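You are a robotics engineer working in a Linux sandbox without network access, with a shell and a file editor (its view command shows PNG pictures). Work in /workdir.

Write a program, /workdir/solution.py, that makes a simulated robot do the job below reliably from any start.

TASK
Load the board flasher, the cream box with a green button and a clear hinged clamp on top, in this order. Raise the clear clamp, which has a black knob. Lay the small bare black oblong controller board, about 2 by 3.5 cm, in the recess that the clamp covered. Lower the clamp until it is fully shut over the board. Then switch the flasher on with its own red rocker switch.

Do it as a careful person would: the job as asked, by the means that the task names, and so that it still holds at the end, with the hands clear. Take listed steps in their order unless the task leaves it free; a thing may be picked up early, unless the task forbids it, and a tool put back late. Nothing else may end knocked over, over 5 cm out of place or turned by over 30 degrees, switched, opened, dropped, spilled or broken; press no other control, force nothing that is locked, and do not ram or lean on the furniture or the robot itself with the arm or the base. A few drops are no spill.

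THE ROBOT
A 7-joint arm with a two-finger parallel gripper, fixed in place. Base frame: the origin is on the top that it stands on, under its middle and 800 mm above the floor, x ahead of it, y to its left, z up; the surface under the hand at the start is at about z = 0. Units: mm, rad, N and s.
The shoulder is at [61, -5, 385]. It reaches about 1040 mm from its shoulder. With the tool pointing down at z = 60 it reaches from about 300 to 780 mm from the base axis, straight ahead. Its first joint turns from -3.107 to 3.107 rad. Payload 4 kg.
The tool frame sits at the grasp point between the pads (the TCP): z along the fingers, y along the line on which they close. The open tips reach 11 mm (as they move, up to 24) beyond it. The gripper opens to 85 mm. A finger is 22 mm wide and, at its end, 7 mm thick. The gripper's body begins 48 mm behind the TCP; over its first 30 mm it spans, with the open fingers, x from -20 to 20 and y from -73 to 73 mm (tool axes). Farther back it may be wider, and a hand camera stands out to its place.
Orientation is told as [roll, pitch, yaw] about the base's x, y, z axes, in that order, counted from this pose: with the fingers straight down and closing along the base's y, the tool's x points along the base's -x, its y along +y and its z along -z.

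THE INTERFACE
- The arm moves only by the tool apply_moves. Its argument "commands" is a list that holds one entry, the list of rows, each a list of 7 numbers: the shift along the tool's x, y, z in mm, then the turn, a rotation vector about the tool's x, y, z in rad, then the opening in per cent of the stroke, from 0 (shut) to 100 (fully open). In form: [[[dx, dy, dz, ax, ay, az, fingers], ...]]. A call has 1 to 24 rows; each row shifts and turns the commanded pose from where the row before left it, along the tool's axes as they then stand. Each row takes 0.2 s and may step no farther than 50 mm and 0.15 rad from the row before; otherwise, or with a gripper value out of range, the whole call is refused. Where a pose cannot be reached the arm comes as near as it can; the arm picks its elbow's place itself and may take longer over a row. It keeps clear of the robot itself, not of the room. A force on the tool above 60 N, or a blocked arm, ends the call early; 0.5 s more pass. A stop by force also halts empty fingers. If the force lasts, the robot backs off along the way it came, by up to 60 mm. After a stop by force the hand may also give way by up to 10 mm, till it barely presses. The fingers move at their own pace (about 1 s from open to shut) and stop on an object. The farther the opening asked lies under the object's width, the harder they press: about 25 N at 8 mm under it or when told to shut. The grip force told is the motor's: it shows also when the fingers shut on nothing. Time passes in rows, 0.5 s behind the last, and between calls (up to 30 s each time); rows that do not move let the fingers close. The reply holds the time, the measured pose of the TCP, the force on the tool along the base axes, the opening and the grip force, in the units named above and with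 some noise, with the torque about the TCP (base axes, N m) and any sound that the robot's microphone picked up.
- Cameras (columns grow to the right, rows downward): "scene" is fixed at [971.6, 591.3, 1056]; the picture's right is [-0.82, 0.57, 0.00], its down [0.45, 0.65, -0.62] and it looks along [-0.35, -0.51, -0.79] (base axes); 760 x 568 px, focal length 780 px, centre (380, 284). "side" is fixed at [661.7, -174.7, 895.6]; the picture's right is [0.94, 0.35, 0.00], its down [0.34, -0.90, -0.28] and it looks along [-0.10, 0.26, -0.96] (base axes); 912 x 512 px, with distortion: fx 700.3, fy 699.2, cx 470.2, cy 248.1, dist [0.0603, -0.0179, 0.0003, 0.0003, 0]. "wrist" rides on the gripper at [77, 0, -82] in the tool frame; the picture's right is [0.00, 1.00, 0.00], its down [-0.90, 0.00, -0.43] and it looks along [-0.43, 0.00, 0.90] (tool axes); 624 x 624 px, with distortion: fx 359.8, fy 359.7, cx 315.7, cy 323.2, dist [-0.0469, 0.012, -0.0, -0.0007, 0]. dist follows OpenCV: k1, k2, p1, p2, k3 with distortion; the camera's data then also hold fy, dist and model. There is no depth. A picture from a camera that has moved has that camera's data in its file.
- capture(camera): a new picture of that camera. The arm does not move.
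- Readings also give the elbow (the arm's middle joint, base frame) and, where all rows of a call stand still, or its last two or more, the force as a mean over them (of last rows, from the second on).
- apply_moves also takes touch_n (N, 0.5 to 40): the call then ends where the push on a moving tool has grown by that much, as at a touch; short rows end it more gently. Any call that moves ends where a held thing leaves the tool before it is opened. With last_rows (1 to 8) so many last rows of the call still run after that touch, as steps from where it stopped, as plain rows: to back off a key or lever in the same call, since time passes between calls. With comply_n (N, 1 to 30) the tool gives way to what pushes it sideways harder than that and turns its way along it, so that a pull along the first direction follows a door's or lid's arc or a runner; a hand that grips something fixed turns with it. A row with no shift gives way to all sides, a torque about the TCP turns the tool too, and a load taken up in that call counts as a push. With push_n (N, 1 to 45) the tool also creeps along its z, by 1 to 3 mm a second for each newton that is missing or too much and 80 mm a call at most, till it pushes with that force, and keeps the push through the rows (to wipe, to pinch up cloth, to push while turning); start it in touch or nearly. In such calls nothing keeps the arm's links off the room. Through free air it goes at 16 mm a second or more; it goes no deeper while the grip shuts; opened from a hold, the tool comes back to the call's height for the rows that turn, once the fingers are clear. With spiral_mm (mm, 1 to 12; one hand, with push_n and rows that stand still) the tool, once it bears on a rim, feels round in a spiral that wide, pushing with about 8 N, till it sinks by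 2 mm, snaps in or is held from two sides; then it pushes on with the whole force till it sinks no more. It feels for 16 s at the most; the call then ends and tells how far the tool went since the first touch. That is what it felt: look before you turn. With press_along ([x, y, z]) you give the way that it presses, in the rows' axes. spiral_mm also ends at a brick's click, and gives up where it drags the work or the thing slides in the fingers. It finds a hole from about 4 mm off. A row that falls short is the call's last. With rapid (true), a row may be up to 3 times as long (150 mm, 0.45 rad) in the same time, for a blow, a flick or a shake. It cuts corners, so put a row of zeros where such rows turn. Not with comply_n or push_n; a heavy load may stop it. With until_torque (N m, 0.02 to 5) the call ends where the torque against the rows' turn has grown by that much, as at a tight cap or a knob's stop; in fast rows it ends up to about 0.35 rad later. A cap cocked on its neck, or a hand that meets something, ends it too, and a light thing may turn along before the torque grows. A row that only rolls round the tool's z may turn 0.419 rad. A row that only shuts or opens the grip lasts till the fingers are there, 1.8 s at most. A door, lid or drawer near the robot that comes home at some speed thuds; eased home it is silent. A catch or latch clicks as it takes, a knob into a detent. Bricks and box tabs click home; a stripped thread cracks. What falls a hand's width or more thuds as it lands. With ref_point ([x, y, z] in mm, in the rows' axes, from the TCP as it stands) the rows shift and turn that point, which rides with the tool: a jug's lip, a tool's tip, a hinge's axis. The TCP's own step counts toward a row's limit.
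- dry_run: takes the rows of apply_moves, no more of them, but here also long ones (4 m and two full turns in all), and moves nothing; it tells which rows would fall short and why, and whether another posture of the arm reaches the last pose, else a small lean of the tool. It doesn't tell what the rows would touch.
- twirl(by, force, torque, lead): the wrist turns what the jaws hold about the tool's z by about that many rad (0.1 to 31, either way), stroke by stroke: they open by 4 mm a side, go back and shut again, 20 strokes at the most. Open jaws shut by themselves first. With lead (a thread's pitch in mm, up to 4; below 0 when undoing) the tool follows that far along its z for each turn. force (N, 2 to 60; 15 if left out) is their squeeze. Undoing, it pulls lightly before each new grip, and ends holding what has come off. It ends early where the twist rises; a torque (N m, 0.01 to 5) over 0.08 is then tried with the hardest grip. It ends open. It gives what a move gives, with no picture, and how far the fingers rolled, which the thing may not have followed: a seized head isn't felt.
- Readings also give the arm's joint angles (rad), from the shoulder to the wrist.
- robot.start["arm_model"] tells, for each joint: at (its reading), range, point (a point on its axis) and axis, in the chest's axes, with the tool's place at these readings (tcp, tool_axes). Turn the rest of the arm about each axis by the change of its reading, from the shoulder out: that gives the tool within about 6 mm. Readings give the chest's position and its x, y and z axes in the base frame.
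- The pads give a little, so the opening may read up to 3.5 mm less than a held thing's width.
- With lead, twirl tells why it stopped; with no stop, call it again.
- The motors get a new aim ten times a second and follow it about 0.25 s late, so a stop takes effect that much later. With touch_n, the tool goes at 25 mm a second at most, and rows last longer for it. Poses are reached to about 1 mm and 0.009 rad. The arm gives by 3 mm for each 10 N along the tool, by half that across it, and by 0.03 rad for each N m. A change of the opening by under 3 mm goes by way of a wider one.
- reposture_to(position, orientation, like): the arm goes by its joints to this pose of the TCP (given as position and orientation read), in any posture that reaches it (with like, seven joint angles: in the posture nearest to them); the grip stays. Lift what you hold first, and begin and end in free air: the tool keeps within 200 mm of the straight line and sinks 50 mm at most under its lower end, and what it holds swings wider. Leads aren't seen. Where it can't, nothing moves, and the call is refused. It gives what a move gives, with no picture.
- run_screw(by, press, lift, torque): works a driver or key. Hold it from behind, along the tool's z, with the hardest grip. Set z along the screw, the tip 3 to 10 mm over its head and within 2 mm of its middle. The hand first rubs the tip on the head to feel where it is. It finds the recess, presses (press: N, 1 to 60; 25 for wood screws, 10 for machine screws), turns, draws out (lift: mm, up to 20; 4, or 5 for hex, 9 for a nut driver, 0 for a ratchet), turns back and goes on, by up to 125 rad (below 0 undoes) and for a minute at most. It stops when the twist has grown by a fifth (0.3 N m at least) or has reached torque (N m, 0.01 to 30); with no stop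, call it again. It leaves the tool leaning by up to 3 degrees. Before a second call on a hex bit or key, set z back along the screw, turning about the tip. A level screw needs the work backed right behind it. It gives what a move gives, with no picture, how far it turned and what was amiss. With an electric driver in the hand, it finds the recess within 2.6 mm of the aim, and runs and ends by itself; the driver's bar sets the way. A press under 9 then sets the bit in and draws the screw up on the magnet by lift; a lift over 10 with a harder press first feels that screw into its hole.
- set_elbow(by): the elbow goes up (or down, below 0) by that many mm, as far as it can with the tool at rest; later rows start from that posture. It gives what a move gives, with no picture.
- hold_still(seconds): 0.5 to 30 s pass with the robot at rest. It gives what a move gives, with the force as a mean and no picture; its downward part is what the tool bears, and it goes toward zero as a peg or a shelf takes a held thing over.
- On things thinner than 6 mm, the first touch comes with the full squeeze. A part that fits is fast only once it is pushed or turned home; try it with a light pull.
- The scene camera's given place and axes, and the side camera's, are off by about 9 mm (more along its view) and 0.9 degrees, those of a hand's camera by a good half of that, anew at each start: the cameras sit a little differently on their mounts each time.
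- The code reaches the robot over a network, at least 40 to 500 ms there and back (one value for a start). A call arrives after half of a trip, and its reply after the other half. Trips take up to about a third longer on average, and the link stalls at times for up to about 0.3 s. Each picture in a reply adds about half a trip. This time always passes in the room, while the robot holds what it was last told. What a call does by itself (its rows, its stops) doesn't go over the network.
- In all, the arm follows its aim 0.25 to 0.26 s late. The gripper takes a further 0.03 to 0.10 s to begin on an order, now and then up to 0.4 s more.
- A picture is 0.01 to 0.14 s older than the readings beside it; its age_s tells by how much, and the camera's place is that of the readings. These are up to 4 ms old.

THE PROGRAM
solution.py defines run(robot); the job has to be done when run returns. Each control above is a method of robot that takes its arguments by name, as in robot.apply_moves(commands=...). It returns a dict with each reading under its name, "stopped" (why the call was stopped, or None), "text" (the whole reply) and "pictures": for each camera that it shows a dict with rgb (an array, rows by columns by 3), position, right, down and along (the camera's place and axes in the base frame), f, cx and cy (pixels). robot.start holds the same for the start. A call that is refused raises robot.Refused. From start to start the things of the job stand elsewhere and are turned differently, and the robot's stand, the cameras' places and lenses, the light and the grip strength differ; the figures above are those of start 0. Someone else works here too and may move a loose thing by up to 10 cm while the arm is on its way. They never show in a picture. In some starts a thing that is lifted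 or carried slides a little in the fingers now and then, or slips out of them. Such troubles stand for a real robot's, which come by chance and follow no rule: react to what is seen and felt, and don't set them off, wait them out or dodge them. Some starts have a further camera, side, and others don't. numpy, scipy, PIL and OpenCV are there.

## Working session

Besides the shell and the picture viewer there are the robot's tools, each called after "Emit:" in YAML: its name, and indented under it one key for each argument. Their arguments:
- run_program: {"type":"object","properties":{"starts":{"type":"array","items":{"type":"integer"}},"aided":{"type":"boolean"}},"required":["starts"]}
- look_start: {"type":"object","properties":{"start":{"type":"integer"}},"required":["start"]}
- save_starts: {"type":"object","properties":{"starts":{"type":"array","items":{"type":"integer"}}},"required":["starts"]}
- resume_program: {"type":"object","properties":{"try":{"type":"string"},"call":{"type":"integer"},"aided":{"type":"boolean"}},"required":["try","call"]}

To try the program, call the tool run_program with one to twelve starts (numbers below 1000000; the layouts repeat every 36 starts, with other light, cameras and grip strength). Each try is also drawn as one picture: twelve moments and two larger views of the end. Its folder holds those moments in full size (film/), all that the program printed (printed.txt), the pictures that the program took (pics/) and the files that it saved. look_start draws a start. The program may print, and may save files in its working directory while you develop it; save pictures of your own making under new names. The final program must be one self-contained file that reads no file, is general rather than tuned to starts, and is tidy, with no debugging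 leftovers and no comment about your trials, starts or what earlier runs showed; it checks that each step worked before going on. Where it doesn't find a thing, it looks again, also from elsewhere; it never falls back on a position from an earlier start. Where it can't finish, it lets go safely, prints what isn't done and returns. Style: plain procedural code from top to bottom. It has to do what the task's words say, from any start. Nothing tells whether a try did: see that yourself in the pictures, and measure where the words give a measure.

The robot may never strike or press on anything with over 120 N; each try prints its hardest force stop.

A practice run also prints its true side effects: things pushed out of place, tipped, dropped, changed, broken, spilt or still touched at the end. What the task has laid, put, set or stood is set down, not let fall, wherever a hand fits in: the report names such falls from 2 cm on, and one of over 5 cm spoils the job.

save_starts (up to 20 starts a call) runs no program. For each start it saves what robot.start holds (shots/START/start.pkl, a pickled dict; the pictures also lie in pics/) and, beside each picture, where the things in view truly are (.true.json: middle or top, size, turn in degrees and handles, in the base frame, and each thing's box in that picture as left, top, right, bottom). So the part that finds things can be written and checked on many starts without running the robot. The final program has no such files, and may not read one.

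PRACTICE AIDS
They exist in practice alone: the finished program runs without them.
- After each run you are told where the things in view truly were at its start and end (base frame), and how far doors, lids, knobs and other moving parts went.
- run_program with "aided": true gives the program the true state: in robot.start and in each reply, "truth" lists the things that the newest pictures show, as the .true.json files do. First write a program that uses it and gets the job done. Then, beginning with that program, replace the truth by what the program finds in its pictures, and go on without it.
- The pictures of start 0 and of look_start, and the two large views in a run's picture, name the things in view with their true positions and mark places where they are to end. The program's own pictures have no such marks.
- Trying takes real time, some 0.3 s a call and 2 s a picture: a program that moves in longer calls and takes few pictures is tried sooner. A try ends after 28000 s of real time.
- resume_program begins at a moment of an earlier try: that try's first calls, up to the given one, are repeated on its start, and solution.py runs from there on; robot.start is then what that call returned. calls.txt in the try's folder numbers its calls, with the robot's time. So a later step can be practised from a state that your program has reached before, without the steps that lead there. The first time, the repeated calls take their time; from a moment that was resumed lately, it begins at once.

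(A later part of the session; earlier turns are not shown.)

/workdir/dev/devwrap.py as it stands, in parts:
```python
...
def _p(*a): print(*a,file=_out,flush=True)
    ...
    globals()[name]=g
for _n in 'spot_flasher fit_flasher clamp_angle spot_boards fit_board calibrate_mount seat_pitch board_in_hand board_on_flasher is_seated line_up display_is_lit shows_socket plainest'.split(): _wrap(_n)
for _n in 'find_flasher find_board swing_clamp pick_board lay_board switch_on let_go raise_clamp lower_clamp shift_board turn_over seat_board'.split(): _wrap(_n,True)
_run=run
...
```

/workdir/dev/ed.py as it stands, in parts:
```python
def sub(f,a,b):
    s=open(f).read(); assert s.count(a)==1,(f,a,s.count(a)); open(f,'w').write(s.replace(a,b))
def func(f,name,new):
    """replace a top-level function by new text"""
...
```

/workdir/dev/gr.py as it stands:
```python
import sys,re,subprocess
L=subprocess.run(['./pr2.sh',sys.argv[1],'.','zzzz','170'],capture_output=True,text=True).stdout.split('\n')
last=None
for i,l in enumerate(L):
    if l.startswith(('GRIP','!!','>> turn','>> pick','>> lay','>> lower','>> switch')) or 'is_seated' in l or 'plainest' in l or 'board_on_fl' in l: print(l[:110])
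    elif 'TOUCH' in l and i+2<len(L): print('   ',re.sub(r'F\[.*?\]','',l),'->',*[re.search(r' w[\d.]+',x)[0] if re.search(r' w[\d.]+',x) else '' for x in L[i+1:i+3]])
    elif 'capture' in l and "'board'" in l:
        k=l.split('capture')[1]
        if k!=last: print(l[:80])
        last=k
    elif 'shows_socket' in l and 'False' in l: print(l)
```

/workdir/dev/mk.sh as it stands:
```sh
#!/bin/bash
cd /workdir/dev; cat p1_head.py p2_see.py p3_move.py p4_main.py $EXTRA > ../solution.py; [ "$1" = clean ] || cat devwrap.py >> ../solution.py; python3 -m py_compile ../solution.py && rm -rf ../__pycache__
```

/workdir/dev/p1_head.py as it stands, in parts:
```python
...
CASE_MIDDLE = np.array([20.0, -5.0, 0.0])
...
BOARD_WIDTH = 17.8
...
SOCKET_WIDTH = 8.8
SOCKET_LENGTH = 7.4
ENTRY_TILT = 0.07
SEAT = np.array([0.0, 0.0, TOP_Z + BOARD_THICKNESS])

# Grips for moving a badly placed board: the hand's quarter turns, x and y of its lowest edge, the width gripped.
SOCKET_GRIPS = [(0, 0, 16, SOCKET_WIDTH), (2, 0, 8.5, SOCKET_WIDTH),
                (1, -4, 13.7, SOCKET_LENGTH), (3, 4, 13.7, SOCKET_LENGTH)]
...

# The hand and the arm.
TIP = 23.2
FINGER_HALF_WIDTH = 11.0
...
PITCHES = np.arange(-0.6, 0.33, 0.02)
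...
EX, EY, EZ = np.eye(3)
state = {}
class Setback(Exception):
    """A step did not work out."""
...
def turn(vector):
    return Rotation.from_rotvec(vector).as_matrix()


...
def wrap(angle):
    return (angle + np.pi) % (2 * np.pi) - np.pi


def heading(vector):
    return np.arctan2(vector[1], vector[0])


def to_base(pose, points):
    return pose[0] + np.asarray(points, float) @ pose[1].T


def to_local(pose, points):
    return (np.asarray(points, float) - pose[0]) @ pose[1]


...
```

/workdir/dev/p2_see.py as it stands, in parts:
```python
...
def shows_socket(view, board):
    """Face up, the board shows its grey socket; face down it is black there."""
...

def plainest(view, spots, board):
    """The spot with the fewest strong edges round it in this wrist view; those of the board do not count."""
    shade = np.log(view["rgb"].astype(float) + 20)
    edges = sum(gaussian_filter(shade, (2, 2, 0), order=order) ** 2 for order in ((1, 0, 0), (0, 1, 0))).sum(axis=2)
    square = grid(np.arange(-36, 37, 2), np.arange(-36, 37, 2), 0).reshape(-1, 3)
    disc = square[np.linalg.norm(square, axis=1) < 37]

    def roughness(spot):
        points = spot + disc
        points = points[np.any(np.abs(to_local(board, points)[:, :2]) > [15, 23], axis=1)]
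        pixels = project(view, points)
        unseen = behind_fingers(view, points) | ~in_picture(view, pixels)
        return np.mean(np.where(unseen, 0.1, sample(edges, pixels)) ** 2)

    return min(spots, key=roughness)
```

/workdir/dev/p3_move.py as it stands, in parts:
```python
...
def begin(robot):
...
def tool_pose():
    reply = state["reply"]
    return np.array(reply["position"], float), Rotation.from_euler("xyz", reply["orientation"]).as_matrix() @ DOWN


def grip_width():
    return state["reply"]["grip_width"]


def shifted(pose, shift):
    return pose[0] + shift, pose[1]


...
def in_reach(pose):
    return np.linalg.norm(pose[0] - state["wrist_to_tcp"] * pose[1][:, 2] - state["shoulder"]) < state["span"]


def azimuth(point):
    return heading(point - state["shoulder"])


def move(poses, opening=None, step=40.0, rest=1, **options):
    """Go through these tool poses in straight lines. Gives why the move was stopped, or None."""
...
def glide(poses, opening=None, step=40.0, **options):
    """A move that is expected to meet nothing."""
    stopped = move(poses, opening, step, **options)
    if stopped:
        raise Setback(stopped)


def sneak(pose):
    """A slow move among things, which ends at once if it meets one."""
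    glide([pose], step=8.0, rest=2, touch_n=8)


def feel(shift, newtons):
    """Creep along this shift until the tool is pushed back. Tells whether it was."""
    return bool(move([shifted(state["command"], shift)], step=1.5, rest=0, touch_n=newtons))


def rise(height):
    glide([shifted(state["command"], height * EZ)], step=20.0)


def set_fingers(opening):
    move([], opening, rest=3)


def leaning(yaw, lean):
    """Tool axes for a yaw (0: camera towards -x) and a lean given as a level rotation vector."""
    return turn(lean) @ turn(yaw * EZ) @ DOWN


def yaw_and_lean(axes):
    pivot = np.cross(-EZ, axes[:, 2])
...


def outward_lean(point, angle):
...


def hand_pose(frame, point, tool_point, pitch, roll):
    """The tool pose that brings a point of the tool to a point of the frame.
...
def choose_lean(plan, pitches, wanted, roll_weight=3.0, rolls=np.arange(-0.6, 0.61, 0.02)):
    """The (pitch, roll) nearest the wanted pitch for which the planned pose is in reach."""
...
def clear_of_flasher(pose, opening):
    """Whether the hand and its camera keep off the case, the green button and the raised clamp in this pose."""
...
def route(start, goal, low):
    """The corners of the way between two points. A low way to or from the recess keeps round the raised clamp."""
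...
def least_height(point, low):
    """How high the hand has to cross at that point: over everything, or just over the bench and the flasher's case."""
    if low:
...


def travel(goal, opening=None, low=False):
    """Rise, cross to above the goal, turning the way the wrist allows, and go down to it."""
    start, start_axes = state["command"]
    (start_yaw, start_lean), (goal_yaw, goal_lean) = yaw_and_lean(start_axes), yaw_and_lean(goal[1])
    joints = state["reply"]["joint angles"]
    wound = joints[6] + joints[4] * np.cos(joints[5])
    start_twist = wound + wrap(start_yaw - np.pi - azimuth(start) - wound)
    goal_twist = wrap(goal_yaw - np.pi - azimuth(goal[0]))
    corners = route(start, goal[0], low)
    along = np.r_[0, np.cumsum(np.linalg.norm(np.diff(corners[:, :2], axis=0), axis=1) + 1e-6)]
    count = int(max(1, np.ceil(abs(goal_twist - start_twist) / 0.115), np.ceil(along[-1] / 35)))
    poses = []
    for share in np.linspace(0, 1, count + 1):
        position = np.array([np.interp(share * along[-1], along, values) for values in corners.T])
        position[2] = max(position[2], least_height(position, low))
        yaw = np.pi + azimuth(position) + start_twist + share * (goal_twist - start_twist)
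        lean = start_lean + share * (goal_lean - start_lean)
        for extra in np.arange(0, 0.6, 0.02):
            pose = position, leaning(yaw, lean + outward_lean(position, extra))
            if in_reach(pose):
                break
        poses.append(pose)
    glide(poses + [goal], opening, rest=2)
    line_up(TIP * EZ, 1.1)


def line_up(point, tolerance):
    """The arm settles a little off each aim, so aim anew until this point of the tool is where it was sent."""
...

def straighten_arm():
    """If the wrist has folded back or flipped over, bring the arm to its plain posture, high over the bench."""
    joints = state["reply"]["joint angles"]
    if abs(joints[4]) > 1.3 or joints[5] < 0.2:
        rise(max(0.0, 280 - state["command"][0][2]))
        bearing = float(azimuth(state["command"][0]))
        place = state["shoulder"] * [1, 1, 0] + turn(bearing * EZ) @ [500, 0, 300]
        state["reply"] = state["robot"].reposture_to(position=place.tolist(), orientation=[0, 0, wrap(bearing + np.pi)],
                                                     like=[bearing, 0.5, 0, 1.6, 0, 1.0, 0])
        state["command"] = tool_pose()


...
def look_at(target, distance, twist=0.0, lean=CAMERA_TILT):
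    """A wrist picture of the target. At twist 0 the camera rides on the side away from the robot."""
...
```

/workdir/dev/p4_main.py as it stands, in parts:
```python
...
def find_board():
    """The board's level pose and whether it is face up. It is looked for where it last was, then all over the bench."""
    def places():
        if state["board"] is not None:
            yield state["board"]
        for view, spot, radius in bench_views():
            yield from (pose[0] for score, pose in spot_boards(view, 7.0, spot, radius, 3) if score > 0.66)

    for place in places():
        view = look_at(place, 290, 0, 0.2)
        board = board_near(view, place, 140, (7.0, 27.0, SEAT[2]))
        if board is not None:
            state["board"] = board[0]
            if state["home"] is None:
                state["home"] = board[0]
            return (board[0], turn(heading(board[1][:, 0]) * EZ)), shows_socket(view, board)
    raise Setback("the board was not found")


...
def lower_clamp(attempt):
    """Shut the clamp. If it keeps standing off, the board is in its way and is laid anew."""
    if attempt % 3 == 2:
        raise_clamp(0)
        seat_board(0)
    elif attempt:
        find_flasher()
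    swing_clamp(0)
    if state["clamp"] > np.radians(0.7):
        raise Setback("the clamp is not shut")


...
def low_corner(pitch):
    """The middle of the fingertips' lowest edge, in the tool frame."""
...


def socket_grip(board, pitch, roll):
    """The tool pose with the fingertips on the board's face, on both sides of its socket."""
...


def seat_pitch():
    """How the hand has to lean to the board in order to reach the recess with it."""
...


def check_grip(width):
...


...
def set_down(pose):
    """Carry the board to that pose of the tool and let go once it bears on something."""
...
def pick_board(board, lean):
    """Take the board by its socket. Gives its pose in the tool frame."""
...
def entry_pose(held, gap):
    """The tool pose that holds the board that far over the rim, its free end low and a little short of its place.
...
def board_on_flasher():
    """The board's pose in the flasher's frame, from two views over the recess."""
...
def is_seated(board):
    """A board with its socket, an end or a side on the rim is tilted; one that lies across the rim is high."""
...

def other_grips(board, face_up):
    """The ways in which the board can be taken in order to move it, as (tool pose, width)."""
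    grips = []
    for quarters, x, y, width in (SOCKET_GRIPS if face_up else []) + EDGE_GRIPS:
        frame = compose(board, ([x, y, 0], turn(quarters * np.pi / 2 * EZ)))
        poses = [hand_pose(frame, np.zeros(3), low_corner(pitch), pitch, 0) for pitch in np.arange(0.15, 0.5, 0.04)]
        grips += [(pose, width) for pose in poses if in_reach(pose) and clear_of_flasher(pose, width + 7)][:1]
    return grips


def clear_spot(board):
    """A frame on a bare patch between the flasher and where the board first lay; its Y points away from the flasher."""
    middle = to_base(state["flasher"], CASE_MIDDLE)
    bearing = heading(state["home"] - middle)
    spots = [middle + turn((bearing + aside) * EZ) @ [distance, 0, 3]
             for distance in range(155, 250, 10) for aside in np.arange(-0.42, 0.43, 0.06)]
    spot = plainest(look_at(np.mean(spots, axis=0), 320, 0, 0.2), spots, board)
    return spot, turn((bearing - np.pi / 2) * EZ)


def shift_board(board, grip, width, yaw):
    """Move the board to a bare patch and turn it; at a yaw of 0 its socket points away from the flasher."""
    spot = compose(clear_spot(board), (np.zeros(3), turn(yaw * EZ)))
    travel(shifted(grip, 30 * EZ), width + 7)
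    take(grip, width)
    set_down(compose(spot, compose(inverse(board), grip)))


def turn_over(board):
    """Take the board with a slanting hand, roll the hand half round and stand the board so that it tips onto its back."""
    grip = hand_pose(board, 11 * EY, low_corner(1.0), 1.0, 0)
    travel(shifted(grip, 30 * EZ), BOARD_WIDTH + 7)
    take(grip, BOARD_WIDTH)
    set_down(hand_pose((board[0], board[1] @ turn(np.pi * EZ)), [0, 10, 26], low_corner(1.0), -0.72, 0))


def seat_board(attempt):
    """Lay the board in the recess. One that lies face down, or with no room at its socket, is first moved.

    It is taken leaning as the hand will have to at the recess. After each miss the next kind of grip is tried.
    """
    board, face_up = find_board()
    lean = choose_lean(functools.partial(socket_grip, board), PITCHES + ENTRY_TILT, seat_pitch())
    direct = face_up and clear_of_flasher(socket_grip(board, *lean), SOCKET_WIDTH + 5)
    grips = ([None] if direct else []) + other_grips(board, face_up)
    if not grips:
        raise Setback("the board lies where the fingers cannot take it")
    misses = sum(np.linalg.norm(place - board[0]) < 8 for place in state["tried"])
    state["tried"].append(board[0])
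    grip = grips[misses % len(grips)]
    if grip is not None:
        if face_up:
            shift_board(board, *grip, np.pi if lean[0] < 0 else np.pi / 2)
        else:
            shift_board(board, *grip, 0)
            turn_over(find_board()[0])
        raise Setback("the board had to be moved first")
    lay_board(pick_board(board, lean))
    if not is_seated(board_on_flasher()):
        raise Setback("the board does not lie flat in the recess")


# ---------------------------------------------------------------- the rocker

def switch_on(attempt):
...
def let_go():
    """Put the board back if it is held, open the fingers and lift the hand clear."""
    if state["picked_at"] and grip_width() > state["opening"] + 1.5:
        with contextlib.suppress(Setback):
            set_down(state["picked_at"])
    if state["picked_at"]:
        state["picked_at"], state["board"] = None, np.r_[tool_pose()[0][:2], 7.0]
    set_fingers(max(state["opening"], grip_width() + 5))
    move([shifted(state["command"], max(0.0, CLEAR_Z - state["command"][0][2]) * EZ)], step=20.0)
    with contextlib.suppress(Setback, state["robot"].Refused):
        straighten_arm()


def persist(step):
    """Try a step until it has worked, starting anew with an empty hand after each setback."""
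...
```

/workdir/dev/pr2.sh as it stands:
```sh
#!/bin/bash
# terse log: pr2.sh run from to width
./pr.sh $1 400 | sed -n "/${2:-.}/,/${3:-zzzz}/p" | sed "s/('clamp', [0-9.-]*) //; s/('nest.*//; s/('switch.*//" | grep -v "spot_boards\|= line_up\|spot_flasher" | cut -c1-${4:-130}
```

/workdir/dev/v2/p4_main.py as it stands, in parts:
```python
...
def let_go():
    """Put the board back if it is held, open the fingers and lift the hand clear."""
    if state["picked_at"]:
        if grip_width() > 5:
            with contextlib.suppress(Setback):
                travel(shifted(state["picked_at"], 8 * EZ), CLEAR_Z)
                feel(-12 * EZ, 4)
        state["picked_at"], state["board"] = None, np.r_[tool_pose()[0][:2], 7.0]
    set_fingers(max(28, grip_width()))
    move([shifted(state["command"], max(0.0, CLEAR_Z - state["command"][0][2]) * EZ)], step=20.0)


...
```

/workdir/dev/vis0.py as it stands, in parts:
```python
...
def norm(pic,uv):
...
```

```bash
cd /workdir/dev && cat > e24.py <<'E'
from ed import *
import re
f='p1_head.py'
s=open(f).read();a=s.index("\n# Grips for moving");b=s.index("\n# The hand and the arm.");s=s[:a]+s[b:];s=s.replace("SOCKET_LENGTH = 7.4\n","");open(f,'w').write(s)
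f='p2_see.py'
sub(f,'def plainest(view, spots, board):\n    """The spot with the fewest strong edges round it in this wrist view; those of the board do not count."""',
 'def by_plainness(view, spots, board):\n    """The spots, starting with the one that has the fewest strong edges round it; the board\'s own do not count."""')
sub(f,"return min(spots, key=roughness)","return sorted(spots, key=roughness)")
f='p3_move.py'
func(f,'travel','''
def crossing(goal, low):
    """Poses from above the hand to above the goal, turning the way the wrist allows and leaning as the reach needs."""
    start, start_axes = state["command"]
    (start_yaw, start_lean), (goal_yaw, goal_lean) = yaw_and_lean(start_axes), yaw_and_lean(goal[1])
    joints = state["reply"]["joint angles"]
    wound = joints[6] + joints[4] * np.cos(joints[5])
    start_twist = wound + wrap(start_yaw - np.pi - azimuth(start) - wound)
    goal_twist = wrap(goal_yaw - np.pi - azimuth(goal[0]))
    corners = route(start, goal[0], low)
    along = np.r_[0, np.cumsum(np.linalg.norm(np.diff(corners[:, :2], axis=0), axis=1) + 1e-6)]
    count = int(max(1, np.ceil(abs(goal_twist - start_twist) / 0.115), np.ceil(along[-1] / 35)))
    poses = []
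    for share in np.linspace(0, 1, count + 1):
        position = np.array([np.interp(share * along[-1], along, values) for values in corners.T])
        position[2] = max(position[2], least_height(position, low))
        yaw = np.pi + azimuth(position) + start_twist + share * (goal_twist - start_twist)
        lean = start_lean + share * (goal_lean - start_lean)
        for extra in np.arange(0, 0.6, 0.02):
            pose = position, leaning(yaw, lean + outward_lean(position, extra))
            if in_reach(pose):
                break
        poses.append(pose)
    return poses


def travel(goal, opening=None, low=False):
    """Rise, cross to above the goal and go down to it. The low way is taken only if it keeps off the flasher."""
    low = low and all(clear_of_flasher(pose, 40) for pose in crossing(goal, low))
    glide(crossing(goal, low) + [goal], opening, rest=2)
    line_up(TIP * EZ, 1.1)
''')
func(f,'straighten_arm','''
def straighten_arm():
    """Bring the arm to its plain posture, high over the bench, with the elbow up and the wrist unwound."""
    rise(max(0.0, 280 - state["command"][0][2]))
    bearing = float(azimuth(state["command"][0]))
    place = state["shoulder"] * [1, 1, 0] + turn(bearing * EZ) @ [500, 0, 300]
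    state["reply"] = state["robot"].reposture_to(position=place.tolist(), orientation=[0, 0, wrap(bearing + np.pi)],
                                                 like=[bearing, 0.5, 0, 1.6, 0, 1.0, 0])
    state["command"] = tool_pose()
''')
f='p4_main.py'
sub(f,'''    with contextlib.suppress(Setback, state["robot"].Refused):
        straighten_arm()
''','''    joints = state["reply"]["joint angles"]
    if abs(joints[4]) > 1.3 or joints[5] < 0.2:
        with contextlib.suppress(Setback, state["robot"].Refused):
            straighten_arm()
''')
sub(f,'grip_width() > state["opening"] + 1.5:','grip_width() > 5:')
sub(f,'''            return (board[0], turn(heading(board[1][:, 0]) * EZ)), shows_socket(view, board)''','''            return (board[0], turn(heading(board[1][:, 0]) * EZ)), shows_socket(view, board), view''')
sub(f,"The board's level pose and whether it is face up. It is looked for where it last was, then all over the bench.\"\"\"",
 "Look for the board where it last was, then all over the bench.\n\n    Gives its pose, laid level, whether it lies face up, and the wrist view that shows it.\n    \"\"\"")
func(f,'take','''
def touch_down(pose):
    """Feel down to the surface that the fingertips should meet in about this pose."""
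    sneak(shifted(pose, 11 * EZ))
    line_up(TIP * EZ, 0.7)
    if not feel(-20 * EZ, 3):
        raise Setback("the fingers did not find the board")


def take(pose, width):
    """Shut the fingers on the board in that pose and lift it."""
    touch_down(pose)
    state["picked_at"] = tool_pose()
    set_fingers(0)
    rise(25)
    check_grip(width)
    state["tried"].clear()
''')
func(f,'other_grips','''
def half_turned(frame):
    return frame[0], frame[1] @ turn(np.pi * EZ)


def end_grip(board, width):
    """A tool pose for taking the board across its socket end, with the hand either way round; None if none fits."""
    poses = (hand_pose(frame, y * EY, low_corner(pitch), pitch, 0)
             for pitch in np.arange(0.15, 0.5, 0.04) for frame, y in ((board, 16), (half_turned(board), -8.5)))
    return next((pose for pose in poses if in_reach(pose) and clear_of_flasher(pose, width + 7)), None)


def drag_board(board, view, choice):
    """Press on the board with the shut fingertips and draw it to where it has more room."""
    strokes = []
    for spot in by_plainness(view, [board[0] + 30 * turn(k * np.pi / 4 * EZ) @ EX for k in range(8)], board):
        stroke = spot - board[0]
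        frame = board[0], turn((heading(stroke) - np.pi / 2) * EZ)
        poses = (hand_pose(side, sign * y * EY, low_corner(sign * pitch), sign * pitch, roll)
                 for roll in (0, 0.25, -0.25) for y, pitch in ((4, 0.35), (9, 0.3), (14, 0.15))
                 for side, sign in ((frame, 1), (half_turned(frame), -1)))
        strokes += [(pose, stroke) for pose in poses
                    if all(in_reach(end) and clear_of_flasher(end, 0) for end in (pose, shifted(pose, stroke)))][:1]
    if not strokes:
        raise Setback("the board lies where the fingers cannot get at it")
    pose, stroke = strokes[choice % len(strokes)]
    travel(shifted(pose, 30 * EZ), 0)
    touch_down(pose)
    glide([shifted(state["command"], -2 * EZ)])
    move([shifted(state["command"], stroke)], step=4.0, touch_n=10)
    rise(25)
''')
func(f,'clear_spot','''
def clear_spot(board):
    """A frame on a bare patch between the flasher and where the board first lay; its Y points to the robot."""
    middle = to_base(state["flasher"], CASE_MIDDLE)
    bearing = heading(state["home"] - middle)
    spots = [middle + turn((bearing + aside) * EZ) @ [distance, 0, 0]
             for distance in range(155, 250, 10) for aside in np.arange(-0.42, 0.43, 0.06)]
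    spot = by_plainness(look_at(np.mean(spots, axis=0), 320, 0, 0.2), spots, board)[0]
    return spot, turn((azimuth(spot) + np.pi / 2) * EZ)
''')
sub(f,"its socket points away from the flasher.","its socket points to the robot.")
func(f,'turn_over','''
def turn_over():
    """Take the board with a slanting hand, roll the hand half round and stand the board so that it tips on its back."""
    straighten_arm()
    board = find_board()[0]
    grip = hand_pose(board, 11 * EY, low_corner(1.0), 1.0, 0)
    if not clear_of_flasher(grip, BOARD_WIDTH + 7):
        raise Setback("there is no room to turn the board over")
    travel(shifted(grip, 30 * EZ), BOARD_WIDTH + 7, low=True)
    take(grip, BOARD_WIDTH)
    set_down(hand_pose(half_turned(board), [0, 10, 26], low_corner(1.0), -0.72, 0))
''')
func(f,'seat_board','''
def seat_board(attempt):
    """Lay the board in the recess, having taken it at the lean that the hand will need there.

    A board that lies face down or hemmed in, or that the fingers have missed twice, is first put right.
    """
    board, face_up, view = find_board()
    misses = sum(np.linalg.norm(place - board[0]) < 8 for place in state["tried"])
    state["tried"].append(board[0])
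    at_recess = np.linalg.norm(to_local(state["flasher"], board[0]) - SEAT) < 15
    stuck = misses % 3 == 2 and not at_recess
    lean = choose_lean(functools.partial(socket_grip, board), PITCHES + ENTRY_TILT, seat_pitch())
    if face_up and not stuck and clear_of_flasher(socket_grip(board, *lean), SOCKET_WIDTH + 5):
        lay_board(pick_board(board, lean))
        if not is_seated(board_on_flasher()):
            raise Setback("the board does not lie flat in the recess")
        return
    width = SOCKET_WIDTH if face_up else BOARD_WIDTH
    grip = end_grip(board, width)
    if stuck or grip is None:
        drag_board(board, view, misses // 3)
    elif face_up:
        shift_board(board, grip, width, np.pi if lean[0] < 0 else np.pi / 2)
    else:
        shift_board(board, grip, width, 0)
        turn_over()
    raise Setback("the board had to be put right first")
''')
E
python3 e24.py; sed -i "s/shows_socket plainest'/shows_socket'/; s/shift_board turn_over/shift_board drag_board turn_over/" devwrap.py; sed -i "s/'>> turn',/'>> turn','>> drag','>> shift',/" gr.py
cat > x7.py <<'E'


class _Dropped(Exception): pass
def lay_board(gripped):
    goal = entry_pose(gripped, 25)[0]
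    poses = crossing(goal, True)
    _p("GRIP low ok", all(clear_of_flasher(p, 40) for p in poses))
    i = _rng.integers(len(poses) // 3, len(poses) - 1) if len(poses) > 2 else 0
    glide(poses[:i + 1], rest=0)
    move([poses[i + 1]], 13)
    _p("GRIP dropped at", to_local(state["flasher"], poses[i][0]))
    raise _Dropped
def run(robot):
    global _rng
    begin(robot); _rng = np.random.default_rng(int(robot.start["position"][0] * 10))
    persist(raise_clamp)
    for k in range(6):
        try:
            for attempt in range(8):
                try: seat_board(attempt)
                except Setback: let_go()
            _p("GRIP gave up"); return
        except _Dropped:
            state["picked_at"], state["board"] = None, np.r_[tool_pose()[0][:2], 7.0]; let_go()
E
EXTRA=x7.py ./mk.sh
```

```text
(no output)
```

Emit:
run_program:
  starts: [3,20,8]
  aided: true

```text
start 3: the program ran to its end; ended at 356 s after 131 calls; force stops 0; side effects: controller was dropped, not set down; controller board was let fall 7 cm into its place; picture: runs/018_start3/film.png
truly, at the start (base frame, mm): flasher clamp middle [793.0, -4.0, 57.0], turned to -0.0 degrees (shut 0.0, open 105.0); controller board middle [480.0, 55.0, 9.0], turned -45.0 degrees; flasher nest top [794.0, -4.0, 45.0], turned 76.0 degrees; flasher switch middle [859.0, -46.0, 25.0], turned to -12.0 degrees (shut -12.0, open 12.0); test key a middle [526.0, -206.0, 44.0], slid to -0.0 (shut 0.0, open 4.0); test key s middle [546.0, -226.0, 44.0], slid to -0.0 (shut 0.0, open 4.0); test key d middle [566.0, -246.0, 44.0], slid to -0.0 (shut 0.0, open 4.0); cross screwdriver middle [502.0, -148.0, 15.0], turned 43.0 degrees; key tester switch middle [503.0, -221.0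, 21.0], turned to -12.0 degrees (shut -12.0, open 12.0); test key f middle [586.0, -266.0, 44.0], slid to -0.0 (shut 0.0, open 4.0); key tester middle [575.0, -217.0, 20.0], turned -45.0 degrees; block battery middle [626.0, -215.0, 31.0], turned -45.0 degrees; keycap puller middle [651.0, -149.0, 8.0], turned -37.0 degrees; cable middle [521.0, 10.0, 6.0], turned to 0.0 degrees (shut -55.0, open 55.0); wrapped base plate middle [381.0, -41.0, 9.0], turned -45.0 degrees; white ribbon cable middle [503.0, 28.0, 6.0], turned -45.0 degrees
truly, at the end (base frame, mm): flasher clamp middle [741.0, 9.0, 95.0], turned to 104.9 degrees (shut 0.0, open 105.0); controller board middle [750.0, -46.0, 1.0], turned -112.0 degrees; flasher nest top [793.0, -4.0, 45.0], turned 76.0 degrees; flasher switch middle [858.0, -46.0, 25.0], turned to -12.0 degrees (shut -12.0, open 12.0); board flasher middle [803.0, 14.0, 31.0], turned 76.0 degrees; flash button middle [826.0, 45.0, 47.0], slid to -0.0 (shut 0.0, open 3.0); trackball middle [785.0, -162.0, 21.0], turned -45.0 degrees; label printer switch middle [883.0, -138.0, 31.0], turned to -12.0 degrees (shut -12.0, open 12.0); ball rest ring middle [785.0, -162.0, 4.0], turned -45.0 degrees; keycap puller middle [651.0, -149.0, 8.0], turned -37.0 degrees; print button middle [949.0, -168.0, 80.0], slid to -0.0 (shut 0.0, open 3.0); label printer lid middle [982.0, -92.0, 82.0], turned to -0.0 degrees (shut 0.0, open 105.0); label printer middle [953.0, -122.0, 39.0], turned -45.0 degrees; case screw middle [760.0, -231.0, 7.0], turned 25.0 degrees; block battery middle [626.0, -215.0, 31.0], turned -45.0 degrees; board flasher cord middle [858.0, 134.0, 17.0]
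truly, parts that move: flasher clamp turns from 0 (shut) to 105 (open) degrees: -0 at the start, -0 to 105 on the way, 104.9 at the end; flasher switch turns from -12 (shut) to 12 (open) degrees: -12 at the start, -12 to -12 on the way, -12 at the end; test key a slides from 0 (shut) to 4 (open) mm: -0 at the start, -0 to -0 on the way, -0 at the end; test key s slides from 0 (shut) to 4 (open) mm: -0 at the start, -0 to -0 on the way, -0 at the end; test key d slides from 0 (shut) to 4 (open) mm: -0 at the start, -0 to -0 on the way, -0 at the end; key tester switch turns from -12 (shut) to 12 (open) degrees: -12 at the start, -12 to -12 on the way, -12 at the end; test key f slides from 0 (shut) to 4 (open) mm: -0 at the start, -0 to -0 on the way, -0 at the end; cable turns from -55 (shut) to 55 (open) degrees: 0 at the start, 0 to 0 on the way, 0 at the end

start 20: the program ran to its end; ended at 534 s after 220 calls; force stops 0; side effects: none; picture: runs/018_start20/film.png
truly, at the start (base frame, mm): flasher clamp middle [833.0, -67.0, 57.0], turned to -0.0 degrees (shut 0.0, open 105.0); controller board middle [502.0, -24.0, 7.0], turned 35.0 degrees; flasher nest top [834.0, -68.0, 45.0], turned 43.0 degrees; flasher switch middle [865.0, -139.0, 25.0], turned to -12.0 degrees (shut -12.0, open 12.0); sensor box lid middle [558.0, 165.0, 18.0], turned to 160.1 degrees (shut 0.0, open 182.0); sensor lens middle [514.0, 153.0, 12.0], turned -51.0 degrees; sensor chip middle [498.0, 140.0, 12.0], turned -50.0 degrees; wrapped holder board middle [487.0, 211.0, 7.0], turned -45.0 degrees; round sensor board middle [524.0, 123.0, 11.0], turned -51.0 degrees; sensor box middle [516.0, 132.0, 9.0], turned -51.0 degrees; desk mat middle [477.0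, 195.0, 3.0], turned -45.0 degrees; bag of screws middle [545.0, 276.0, 9.0], turned -45.0 degrees; bag of thumb boards middle [591.0, 234.0, 7.0], turned -45.0 degrees; controller box lid middle [477.0, 100.0, 8.0], turned to 180.3 degrees (shut 0.0, open 182.0); bag of rubber pads middle [426.0, 164.0, 7.0], turned -45.0 degrees; cable middle [581.0, 130.0, 5.0], turned to -0.0 degrees (shut -55.0, open 55.0)
truly, at the end (base frame, mm): flasher clamp middle [792.0, -20.0, 95.0], turned to 105.0 degrees (shut 0.0, open 105.0); controller board middle [806.0, -69.0, 47.0], turned -49.0 degrees; flasher nest top [822.0, -64.0, 45.0], turned 35.0 degrees; flasher switch middle [843.0, -138.0, 25.0], turned to -12.0 degrees (shut -12.0, open 12.0); board flasher middle [842.0, -57.0, 31.0], turned 35.0 degrees; flash button middle [879.0, -49.0, 47.0], slid to -0.0 (shut 0.0, open 3.0); trackball middle [820.0, -198.0, 21.0], turned -45.0 degrees; ball rest ring middle [820.0, -198.0, 4.0], turned -45.0 degrees; label printer switch middle [919.0, -173.0, 31.0], turned to -12.0 degrees (shut -12.0, open 12.0); keycap puller middle [686.0, -185.0, 8.0], turned -37.0 degrees; block battery middle [662.0, -250.0, 31.0], turned -45.0 degrees; print button middle [984.0, -203.0, 80.0], slid to -0.0 (shut 0.0, open 3.0); label printer lid middle [1018.0, -127.0, 82.0], turned to -0.0 degrees (shut 0.0, open 105.0); screw tray middle [785.0, -290.0, 11.0], turned -45.0 degrees; label printer middle [988.0, -157.0, 39.0], turned -45.0 degrees; cable middle [641.0, 57.0, 6.0], turned to 0.0 degrees (shut -55.0, open 55.0)
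truly, parts that move: flasher clamp turns from 0 (shut) to 105 (open) degrees: -0 at the start, -0 to 105 on the way, 105 at the end; flasher switch turns from -12 (shut) to 12 (open) degrees: -12 at the start, -12 to -12 on the way, -12 at the end; sensor box lid turns from 0 (shut) to 182 (open) degrees: 160.1 at the start, 160.1 to 160.1 on the way, 160.1 at the end; controller box lid turns from 0 (shut) to 182 (open) degrees: 180.3 at the start, 180.3 to 180.3 on the way, 180.3 at the end; cable turns from -55 (shut) to 55 (open) degrees: -0 at the start, -0 to -0 on the way, 0 at the end; flash button slides from 0 (shut) to 3 (open) mm: -0 at the start, -0 to -0 on the way, -0 at the end; cable turns from -55 (shut) to 55 (open) degrees: 0 at the start, 0 to 0 on the way, 0 at the end; cable turns from -55 (shut) to 55 (open) degrees: 0 at the start, 0 to 0 on the way, 0 at the end

start 8: the program ran to its end; ended at 469 s after 173 calls; force stops 0; side effects: none; picture: runs/018_start8/film.png
truly, at the start (base frame, mm): flasher clamp middle [842.0, 87.0, 57.0], turned to -0.0 degrees (shut 0.0, open 105.0); controller board middle [547.0, -71.0, 7.0], turned 128.0 degrees; flasher nest top [842.0, 86.0, 45.0], turned -31.0 degrees; flasher switch middle [783.0, 36.0, 25.0], turned to -12.0 degrees (shut -12.0, open 12.0); wrapped holder board middle [487.0, 211.0, 7.0], turned -45.0 degrees; desk mat middle [477.0, 194.0, 3.0], turned -45.0 degrees; sensor chip middle [498.0, 140.0, 12.0], turned -50.0 degrees; sensor lens middle [514.0, 153.0, 12.0], turned -51.0 degrees; bag of rubber pads middle [426.0, 164.0, 7.0], turned -45.0 degrees; sensor box lid middle [558.0, 165.0, 18.0], turned to 160.1 degrees (shut 0.0, open 182.0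); bag with audio cable middle [359.0, 257.0, 11.0], turned -45.0 degrees; sensor box middle [516.0, 131.0, 9.0], turned -51.0 degrees; flattened mat sleeve middle [413.0, 154.0, 0.0], turned -45.0 degrees; round sensor board middle [524.0, 123.0, 11.0], turned -51.0 degrees; bag of screws middle [545.0, 276.0, 9.0], turned -45.0 degrees; controller box lid middle [477.0, 100.0, 8.0], turned to 180.3 degrees (shut 0.0, open 182.0)
truly, at the end (base frame, mm): flasher clamp middle [859.0, 122.0, 97.0], turned to 93.7 degrees (shut 0.0, open 105.0); controller board middle [846.0, 75.0, 49.0], turned 149.0 degrees; flasher nest top [837.0, 83.0, 45.0], turned -30.0 degrees; flasher switch middle [779.0, 32.0, 25.0], turned to -12.0 degrees (shut -12.0, open 12.0); flash button middle [875.0, 38.0, 47.0], slid to -0.0 (shut 0.0, open 3.0); board flasher middle [852.0, 68.0, 31.0], turned -30.0 degrees; board flasher plug middle [1037.0, 146.0, 88.0], turned -45.0 degrees; board flasher cord middle [959.0, 175.0, 10.0]; bag of audio jacks middle [682.0, 139.0, 8.0], turned -45.0 degrees; cable middle [641.0, 56.0, 6.0], turned to 0.0 degrees (shut -55.0, open 55.0); white ribbon cable middle [624.0, 75.0, 6.0], turned -45.0 degrees; label printer lid middle [1018.0, -128.0, 82.0], turned to -0.0 degrees (shut 0.0, open 105.0); bag of diodes middle [635.0, 189.0, 9.0], turned -45.0 degrees; cable middle [607.0, 92.0, 6.0], turned to -0.0 degrees (shut -55.0, open 55.0); label printer middle [988.0, -158.0, 39.0], turned -45.0 degrees; cable middle [601.0, 18.0, 6.0], turned to 0.0 degrees (shut -55.0, open 55.0)
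truly, parts that move: flasher clamp turns from 0 (shut) to 105 (open) degrees: -0 at the start, -0 to 94.6 on the way, 93.7 at the end; flasher switch turns from -12 (shut) to 12 (open) degrees: -12 at the start, -12 to -12 on the way, -12 at the end; sensor box lid turns from 0 (shut) to 182 (open) degrees: 160.1 at the start, 160.1 to 160.1 on the way, 160.1 at the end; controller box lid turns from 0 (shut) to 182 (open) degrees: 180.3 at the start, 180.3 to 180.3 on the way, 180.3 at the end; flash button slides from 0 (shut) to 3 (open) mm: -0 at the start, -0 to -0 on the way, -0 at the end; cable turns from -55 (shut) to 55 (open) degrees: 0 at the start, 0 to 0 on the way, 0 at the end; cable turns from -55 (shut) to 55 (open) degrees: -0 at the start, -0 to -0 on the way, -0 at the end; cable turns from -55 (shut) to 55 (open) degrees: -0 at the start, -0 to -0 on the way, -0 at the end
```

```bash
cd /workdir/dev && cat > gs.sh <<'E'
for d in /workdir/runs/$1_*; do echo "== $(basename $d)"; python3 gr.py $(basename $d) | grep -v "^!! \(shift\|pick\|lay\|find\|turn\|drag\)\|shows_so\|TOUCH\|put right\|low ok True\|>> lay" | sed "s/  */ /g; s/capture ('board',//; s/, \[[-0-9., ]*\])//; s/\.0\b//g" | cut -c1-90 | tr '\n' ';' | sed 's/GRIP/\nGRIP/g'; echo; done
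E
bash gs.sh 018
```

```text
== 018_start20
 #1  35, 0, [502, -24, 7] ;>> pick_board; #47  34, 0, [502, -24, 33] ;
GRIP dropped at [-142.28 74.86 74.24]; #54  154, 0, [662, -56, 2] ;>> pick_board; #62  153, 1, [663, -56, 27] ;
GRIP dropped at [-26.32 6.33 100.12]; #69  42, 13, [813, -79, 49] ;>> pick_board;!! seat_board the board is not in the fingers; #86  41, 12, [812, -80, 49] ;>> pick_board; #95  42, 11, [813, -81, 73] ;
GRIP dropped at [-28.09 13.87 100.12]; #101  -23, 0, [813, -72, 50] ;>> shift_board;!! seat_board the board is not in the fingers; #118  -22, 0, [814, -73, 50] ;>> drag_board; #131  -42, 0, [816, -75, 47] ;>> drag_board;>> pick_board; #156  -43, 0, [814, -75, 47] ;>> shift_board;!! seat_board the board is not in the fingers; #175  -45, 0, [811, -73, 47] ;>> drag_board;!! seat_board the board lies where the fingers cannot get at it;>> shift_board;!! seat_board stopped in row 3: the held thing left the tool; #204  -49, 0, [806, -69, 47] ;>> drag_board;
GRIP gave up;
== 018_start3
 #1  -45, 0, [480, 55, 9] ;>> pick_board; #46  -46, 1, [479, 55, 34] ;
GRIP dropped at [-88.77 -6.76 99.33]; #53  -90, 173, [744, -51, 1] ;>> drag_board; #65  -94, 173, [745, -50, 1] ;>> drag_board; #76  -95, 173, [745, -49, 1] ;>> drag_board; #87  -97, 173, [746, -49, 1] ;>> drag_board; #99  -101, 173, [746, -49, 1] ;>> drag_board; #113  -104, 173, [747, -48, 1] ;>> drag_board; #125  -112, 173, [750, -46, 1] ;>> drag_board;!! seat_board the board lies where the fingers cannot get at it;>> drag_board;!! seat_board the board lies where the fingers cannot get at it;
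GRIP gave up;
== 018_start8
 #1  128, 0, [547, -71, 7] ;>> pick_board; #39  127, 0, [547, -71, 32] ;
GRIP dropped at [-19.53 -23.73 100.61]; #47  -39, 7, [809, 70, 50] ;>> pick_board;!! seat_board the board is no longer where it was;>> drag_board;!! seat_board the board lies where the fingers cannot get at it;>> pick_board; #67  -39, 4, [809, 70, 75] ;
GRIP dropped at [ -9.15 -5.5 102.8 ]; #73  155, 173, [849, 81, 49] ;>> drag_board;>> drag_board; #94  155, 173, [849, 80, 49] ;>> drag_board; #104  154, 173, [850, 80, 49] ;>> drag_board; #114  153, 173, [845, 75, 49] ;>> shift_board;!! seat_board the arm fell short; #131  153, 173, [846, 75, 49] ;>> drag_board; #141  149, 173, [847, 74, 49] ;>> shift_board;!! seat_board the arm fell short; #158  149, 173, [847, 75, 49] ;>> shift_board;!! seat_board the arm fell short;
GRIP gave up;
```

```bash
cd /workdir/dev; ls; cat mk.sh; wc -l p*.py; cat p1_head.py
```

```text
devwrap.py
e20.py
e21.py
e22.py
e23.py
e24.py
ed.py
gr.py
gs.sh
kin.py
lib0.py
lib1.py
lib2.py
m0.png
m1.png
m2.png
m21.npy
mk.sh
mont.py
p1_head.py
p2_see.py
p3_move.py
p4_main.py
pr.sh
pr2.sh
sets.pkl
sm.sh
t1.py
t10.py
t11.py
t12.py
t13.py
t14.py
t15.py
t16.py
t17.py
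t18.py
t19.py
t2.py
t20.py
t21.py
t22.py
t3.py
t4.py
t5.py
t6.py
t7.py
t8.py
t9.py
truth.py
v1
v2
vis0.py
x1.py
x2.py
x3.py
x4.py
x5.py
x6.py
x7.py
x8.py
z.png
z2.png
#!/bin/bash
cd /workdir/dev; cat p1_head.py p2_see.py p3_move.py p4_main.py $EXTRA > ../solution.py; [ "$1" = clean ] || cat devwrap.py >> ../solution.py; python3 -m py_compile ../solution.py && rm -rf ../__pycache__
  226 p1_head.py
  253 p2_see.py
  221 p3_move.py
  454 p4_main.py
 1154 total
"""Load the board flasher: raise the clamp, seat the controller board, shut the clamp, switch on.

Lengths are in mm. A pose is a pair (position, rotation matrix) in the base frame.
Flasher frame: the origin is on the bench under the middle of the recess, Y points to the hinge, Z up.
Board frame: the origin is in the middle of its printed face, Y points to the USB socket, Z out of the face.
"""
import contextlib
import functools
import itertools

import cv2
import numpy as np
from scipy.ndimage import gaussian_filter, map_coordinates
from scipy.optimize import least_squares
from scipy.spatial.transform import Rotation

# The flasher, in its own frame.
TOP_Z = 45.3
RIM_Z = 48.3
CASE_MIDDLE = np.array([20.0, -5.0, 0.0])
BUTTON = np.array([55.0, -20.0, 50.0])
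HINGE = np.array([0.0, 42.0, 56.3])
KNOB_FROM_HINGE = np.array([0.0, -71.0, 15.0])
KNOB_RADIUS = 7.0
CLAMP_OPEN = np.radians(105)
ROCKER_TOP = np.array([-23.5, -77.0, 31.0])
DISPLAY = np.array([28.0, -70.0, 22.0])
KEEP_OFF = [(-42, 82, -72, 62, 39), (-36, -11, -80, -70, 39), (43, 67, -31, -9, 56), (-30, 30, 56, 90, 140)]

# The board.
BOARD_WIDTH = 17.8
BOARD_LENGTH = 33.0
BOARD_THICKNESS = 1.6
SOCKET_WIDTH = 8.8
ENTRY_TILT = 0.07
SEAT = np.array([0.0, 0.0, TOP_Z + BOARD_THICKNESS])

# The hand and the arm.
TIP = 23.2
FINGER_HALF_WIDTH = 11.0
FINGER_THICKNESS = 7.0
STROKE = 85.0
CLEAR_Z = 175.0
CAMERA_IN_TOOL = np.array([77.0, 0.0, -82.0])
CAMERA_TILT = 0.445
PITCHES = np.arange(-0.6, 0.33, 0.02)
DOWN = np.diag([-1.0, 1.0, -1.0])
EX, EY, EZ = np.eye(3)

state = {}


class Setback(Exception):
    """A step did not work out."""


# ---------------------------------------------------------------- geometry

def turn(vector):
    return Rotation.from_rotvec(vector).as_matrix()


def turn_vector(matrix):
    return Rotation.from_matrix(matrix).as_rotvec()


def wrap(angle):
    return (angle + np.pi) % (2 * np.pi) - np.pi


def heading(vector):
    return np.arctan2(vector[1], vector[0])


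def to_base(pose, points):
    return pose[0] + np.asarray(points, float) @ pose[1].T


def to_local(pose, points):
    return (np.asarray(points, float) - pose[0]) @ pose[1]


def compose(outer, inner):
    return to_base(outer, inner[0]), outer[1] @ inner[1]


def inverse(pose):
    return -pose[0] @ pose[1], pose[1].T


def grid(xs, ys, z):
    x, y = np.meshgrid(xs, ys)
    return np.stack([x, y, np.full(x.shape, float(z))], axis=-1)


def knob_point(angle):
    """The middle of the knob in the flasher's frame, with the clamp raised by that angle."""
    return HINGE + turn(-angle * EX) @ KNOB_FROM_HINGE


# ---------------------------------------------------------------- cameras

def make_view(picture, tool, opening):
    """A picture with its camera's data; the tool's pose is given for the wrist camera and None for a fixed one."""
    rgb = np.ascontiguousarray(picture["rgb"], dtype=np.uint8)
    axes = np.array([picture["right"], picture["down"], picture["along"]], float).T
    return {
        "rgb": rgb,
        "grey": cv2.cvtColor(rgb, cv2.COLOR_RGB2GRAY).astype(float),
        "white": rgb.min(axis=2).astype(float),
        "pose": (np.array(picture["position"], float), Rotation.from_matrix(axes).as_matrix()),
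        "focal": np.array([picture["f"], picture.get("fy", picture["f"])], float),
        "centre": np.array([picture["cx"], picture["cy"]], float) - 0.5,
        "dist": np.array(picture.get("dist", np.zeros(5)), float),
        "tool": tool,
        "opening": opening,
    }


def camera_pose(view, mount=None):
    """The camera's pose, corrected for the way the wrist camera sits on its mount."""
    if view["tool"] is None:
        return view["pose"]
    mount = state["mount"] if mount is None else mount
    position, axes = compose(view["pose"], (mount[:3], turn(mount[3:])))
    return position + state["camera_shift"], axes


def project(view, points):
    local = to_local(camera_pose(view), points)
    flat = np.clip(local[..., :2] / np.maximum(local[..., 2:], 1.0), -1.5, 1.5)
    x, y = flat[..., 0], flat[..., 1]
    k1, k2, p1, p2, k3 = view["dist"]
    r2 = x * x + y * y
    gain = 1 + r2 * (k1 + r2 * (k2 + r2 * k3))
    bent = np.stack([x * gain + 2 * p1 * x * y + p2 * (r2 + 2 * x * x),
                     y * gain + p1 * (r2 + 2 * y * y) + 2 * p2 * x * y], axis=-1)
    return bent * view["focal"] + view["centre"]


def sight_lines(view, pixels):
    """Unit vectors through these pixels, in the camera's axes."""
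    bent = (np.asarray(pixels, float).reshape(-1, 1, 2) - view["centre"]) / view["focal"]
    flat = cv2.undistortPoints(bent, np.eye(3), view["dist"]).reshape(-1, 2)
    lines = np.c_[flat, np.ones(len(flat))]
    return lines / np.linalg.norm(lines, axis=1, keepdims=True)


def on_level(view, pixels, z):
    origin, axes = camera_pose(view)
    lines = sight_lines(view, pixels) @ axes.T
    return origin + lines * ((z - origin[2]) / np.minimum(lines[:, 2:], -0.05))


def in_picture(view, pixels):
    height, width = view["grey"].shape
    return np.all((pixels > 1) & (pixels < [width - 2, height - 2]), axis=-1)


def behind_fingers(view, points):
    """Which of these points the fingers hide from the wrist camera."""
    rays = to_local(view["tool"], points) - CAMERA_IN_TOOL
    inner, tip = view["opening"] / 2, TIP - 12 * (view["opening"] / STROKE) ** 2
    hidden = np.zeros(len(points), bool)
    for x in np.linspace(-FINGER_HALF_WIDTH - 1, FINGER_HALF_WIDTH + 1, 9):
        share = (CAMERA_IN_TOOL[0] - x) / np.maximum(-rays[:, 0], 1.0)
        _, y, z = (CAMERA_IN_TOOL + share[:, None] * rays).T
        thickness = FINGER_THICKNESS + 1.5 + np.clip(-0.7 * z, 0, 15)
        hidden |= (share < 1.02) & (z < tip + 1.5) & (np.abs(y) > inner - 1.2) & (np.abs(y) < inner + thickness)
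    return hidden


def sample(image, pixels):
    return map_coordinates(image, [pixels[..., 1], pixels[..., 0]], order=1, mode="nearest")


def pixel_size(view, point):
    return np.linalg.norm(camera_pose(view)[0] - point) / view["focal"][0]


def ray_gaps(pair, mount):
    """For matched features of two views: by how many pixels the rays miss, and at what height they meet."""
    view_a, view_b, lines_a, lines_b = pair
    (origin_a, axes_a), (origin_b, axes_b) = camera_pose(view_a, mount), camera_pose(view_b, mount)
    a, b, base = lines_a @ axes_a.T, lines_b @ axes_b.T, origin_b - origin_a
    normal = np.cross(a, b)
    sine = np.linalg.norm(normal, axis=1) + 1e-9
    normal /= sine[:, None]
    range_a = np.sum(np.cross(base, b) * normal, axis=1) / sine
    range_b = np.sum(np.cross(base, a) * normal, axis=1) / sine
    return normal @ base / np.hypot(range_a, range_b) * view_a["focal"][0], origin_a[2] + a[:, 2] * range_a


def calibrate_mount(views):
    """Find how the wrist camera sits on its mount from the bench's texture in several views."""
    sift = cv2.SIFT_create(2000, contrastThreshold=0.015, enable_precise_upscale=True)
    for view in views:
        if "features" not in view:
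            points, descriptors = sift.detectAndCompute(view["grey"].astype(np.uint8), None)
            view["features"] = sight_lines(view, [p.pt for p in points]), descriptors
    pairs = []
    for view_a, view_b in itertools.combinations(views, 2):
        (lines_a, marks_a), (lines_b, marks_b) = view_a["features"], view_b["features"]
        matches = [(m.queryIdx, m.trainIdx) for m, runner_up in cv2.BFMatcher().knnMatch(marks_a, marks_b, k=2)
                   if m.distance < 0.75 * runner_up.distance]
        if len(matches) < 20:
            continue
        a, b = np.array(matches).T
        gaps, heights = ray_gaps((view_a, view_b, lines_a[a], lines_b[b]), state["mount"])
        likely = np.flatnonzero((np.abs(gaps) < 30) & (np.abs(heights - 20) < 80))
        if len(likely) >= 20:
            likely = likely[::len(likely) // 250 + 1]
            pairs.append((view_a, view_b, lines_a[a[likely]], lines_b[b[likely]]))
    if len(pairs) < 3:
        return False
    mount = state["mount"]
    for tolerance in (5.0, 1.0, 0.3):
        fit = least_squares(lambda m: np.concatenate([ray_gaps(pair, m)[0] for pair in pairs]), mount,
                            loss="cauchy", f_scale=tolerance, x_scale=[1, 1, 1, 0.003, 0.003, 0.003])
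        mount = fit.x
    if np.median(np.abs(fit.fun)) > 0.6:
        return False
    state["mount"] = mount
    state["camera_shift"] = np.mean([to_base(view["tool"], CAMERA_IN_TOOL) - view["pose"][0] for view in views], axis=0)
    return True
```

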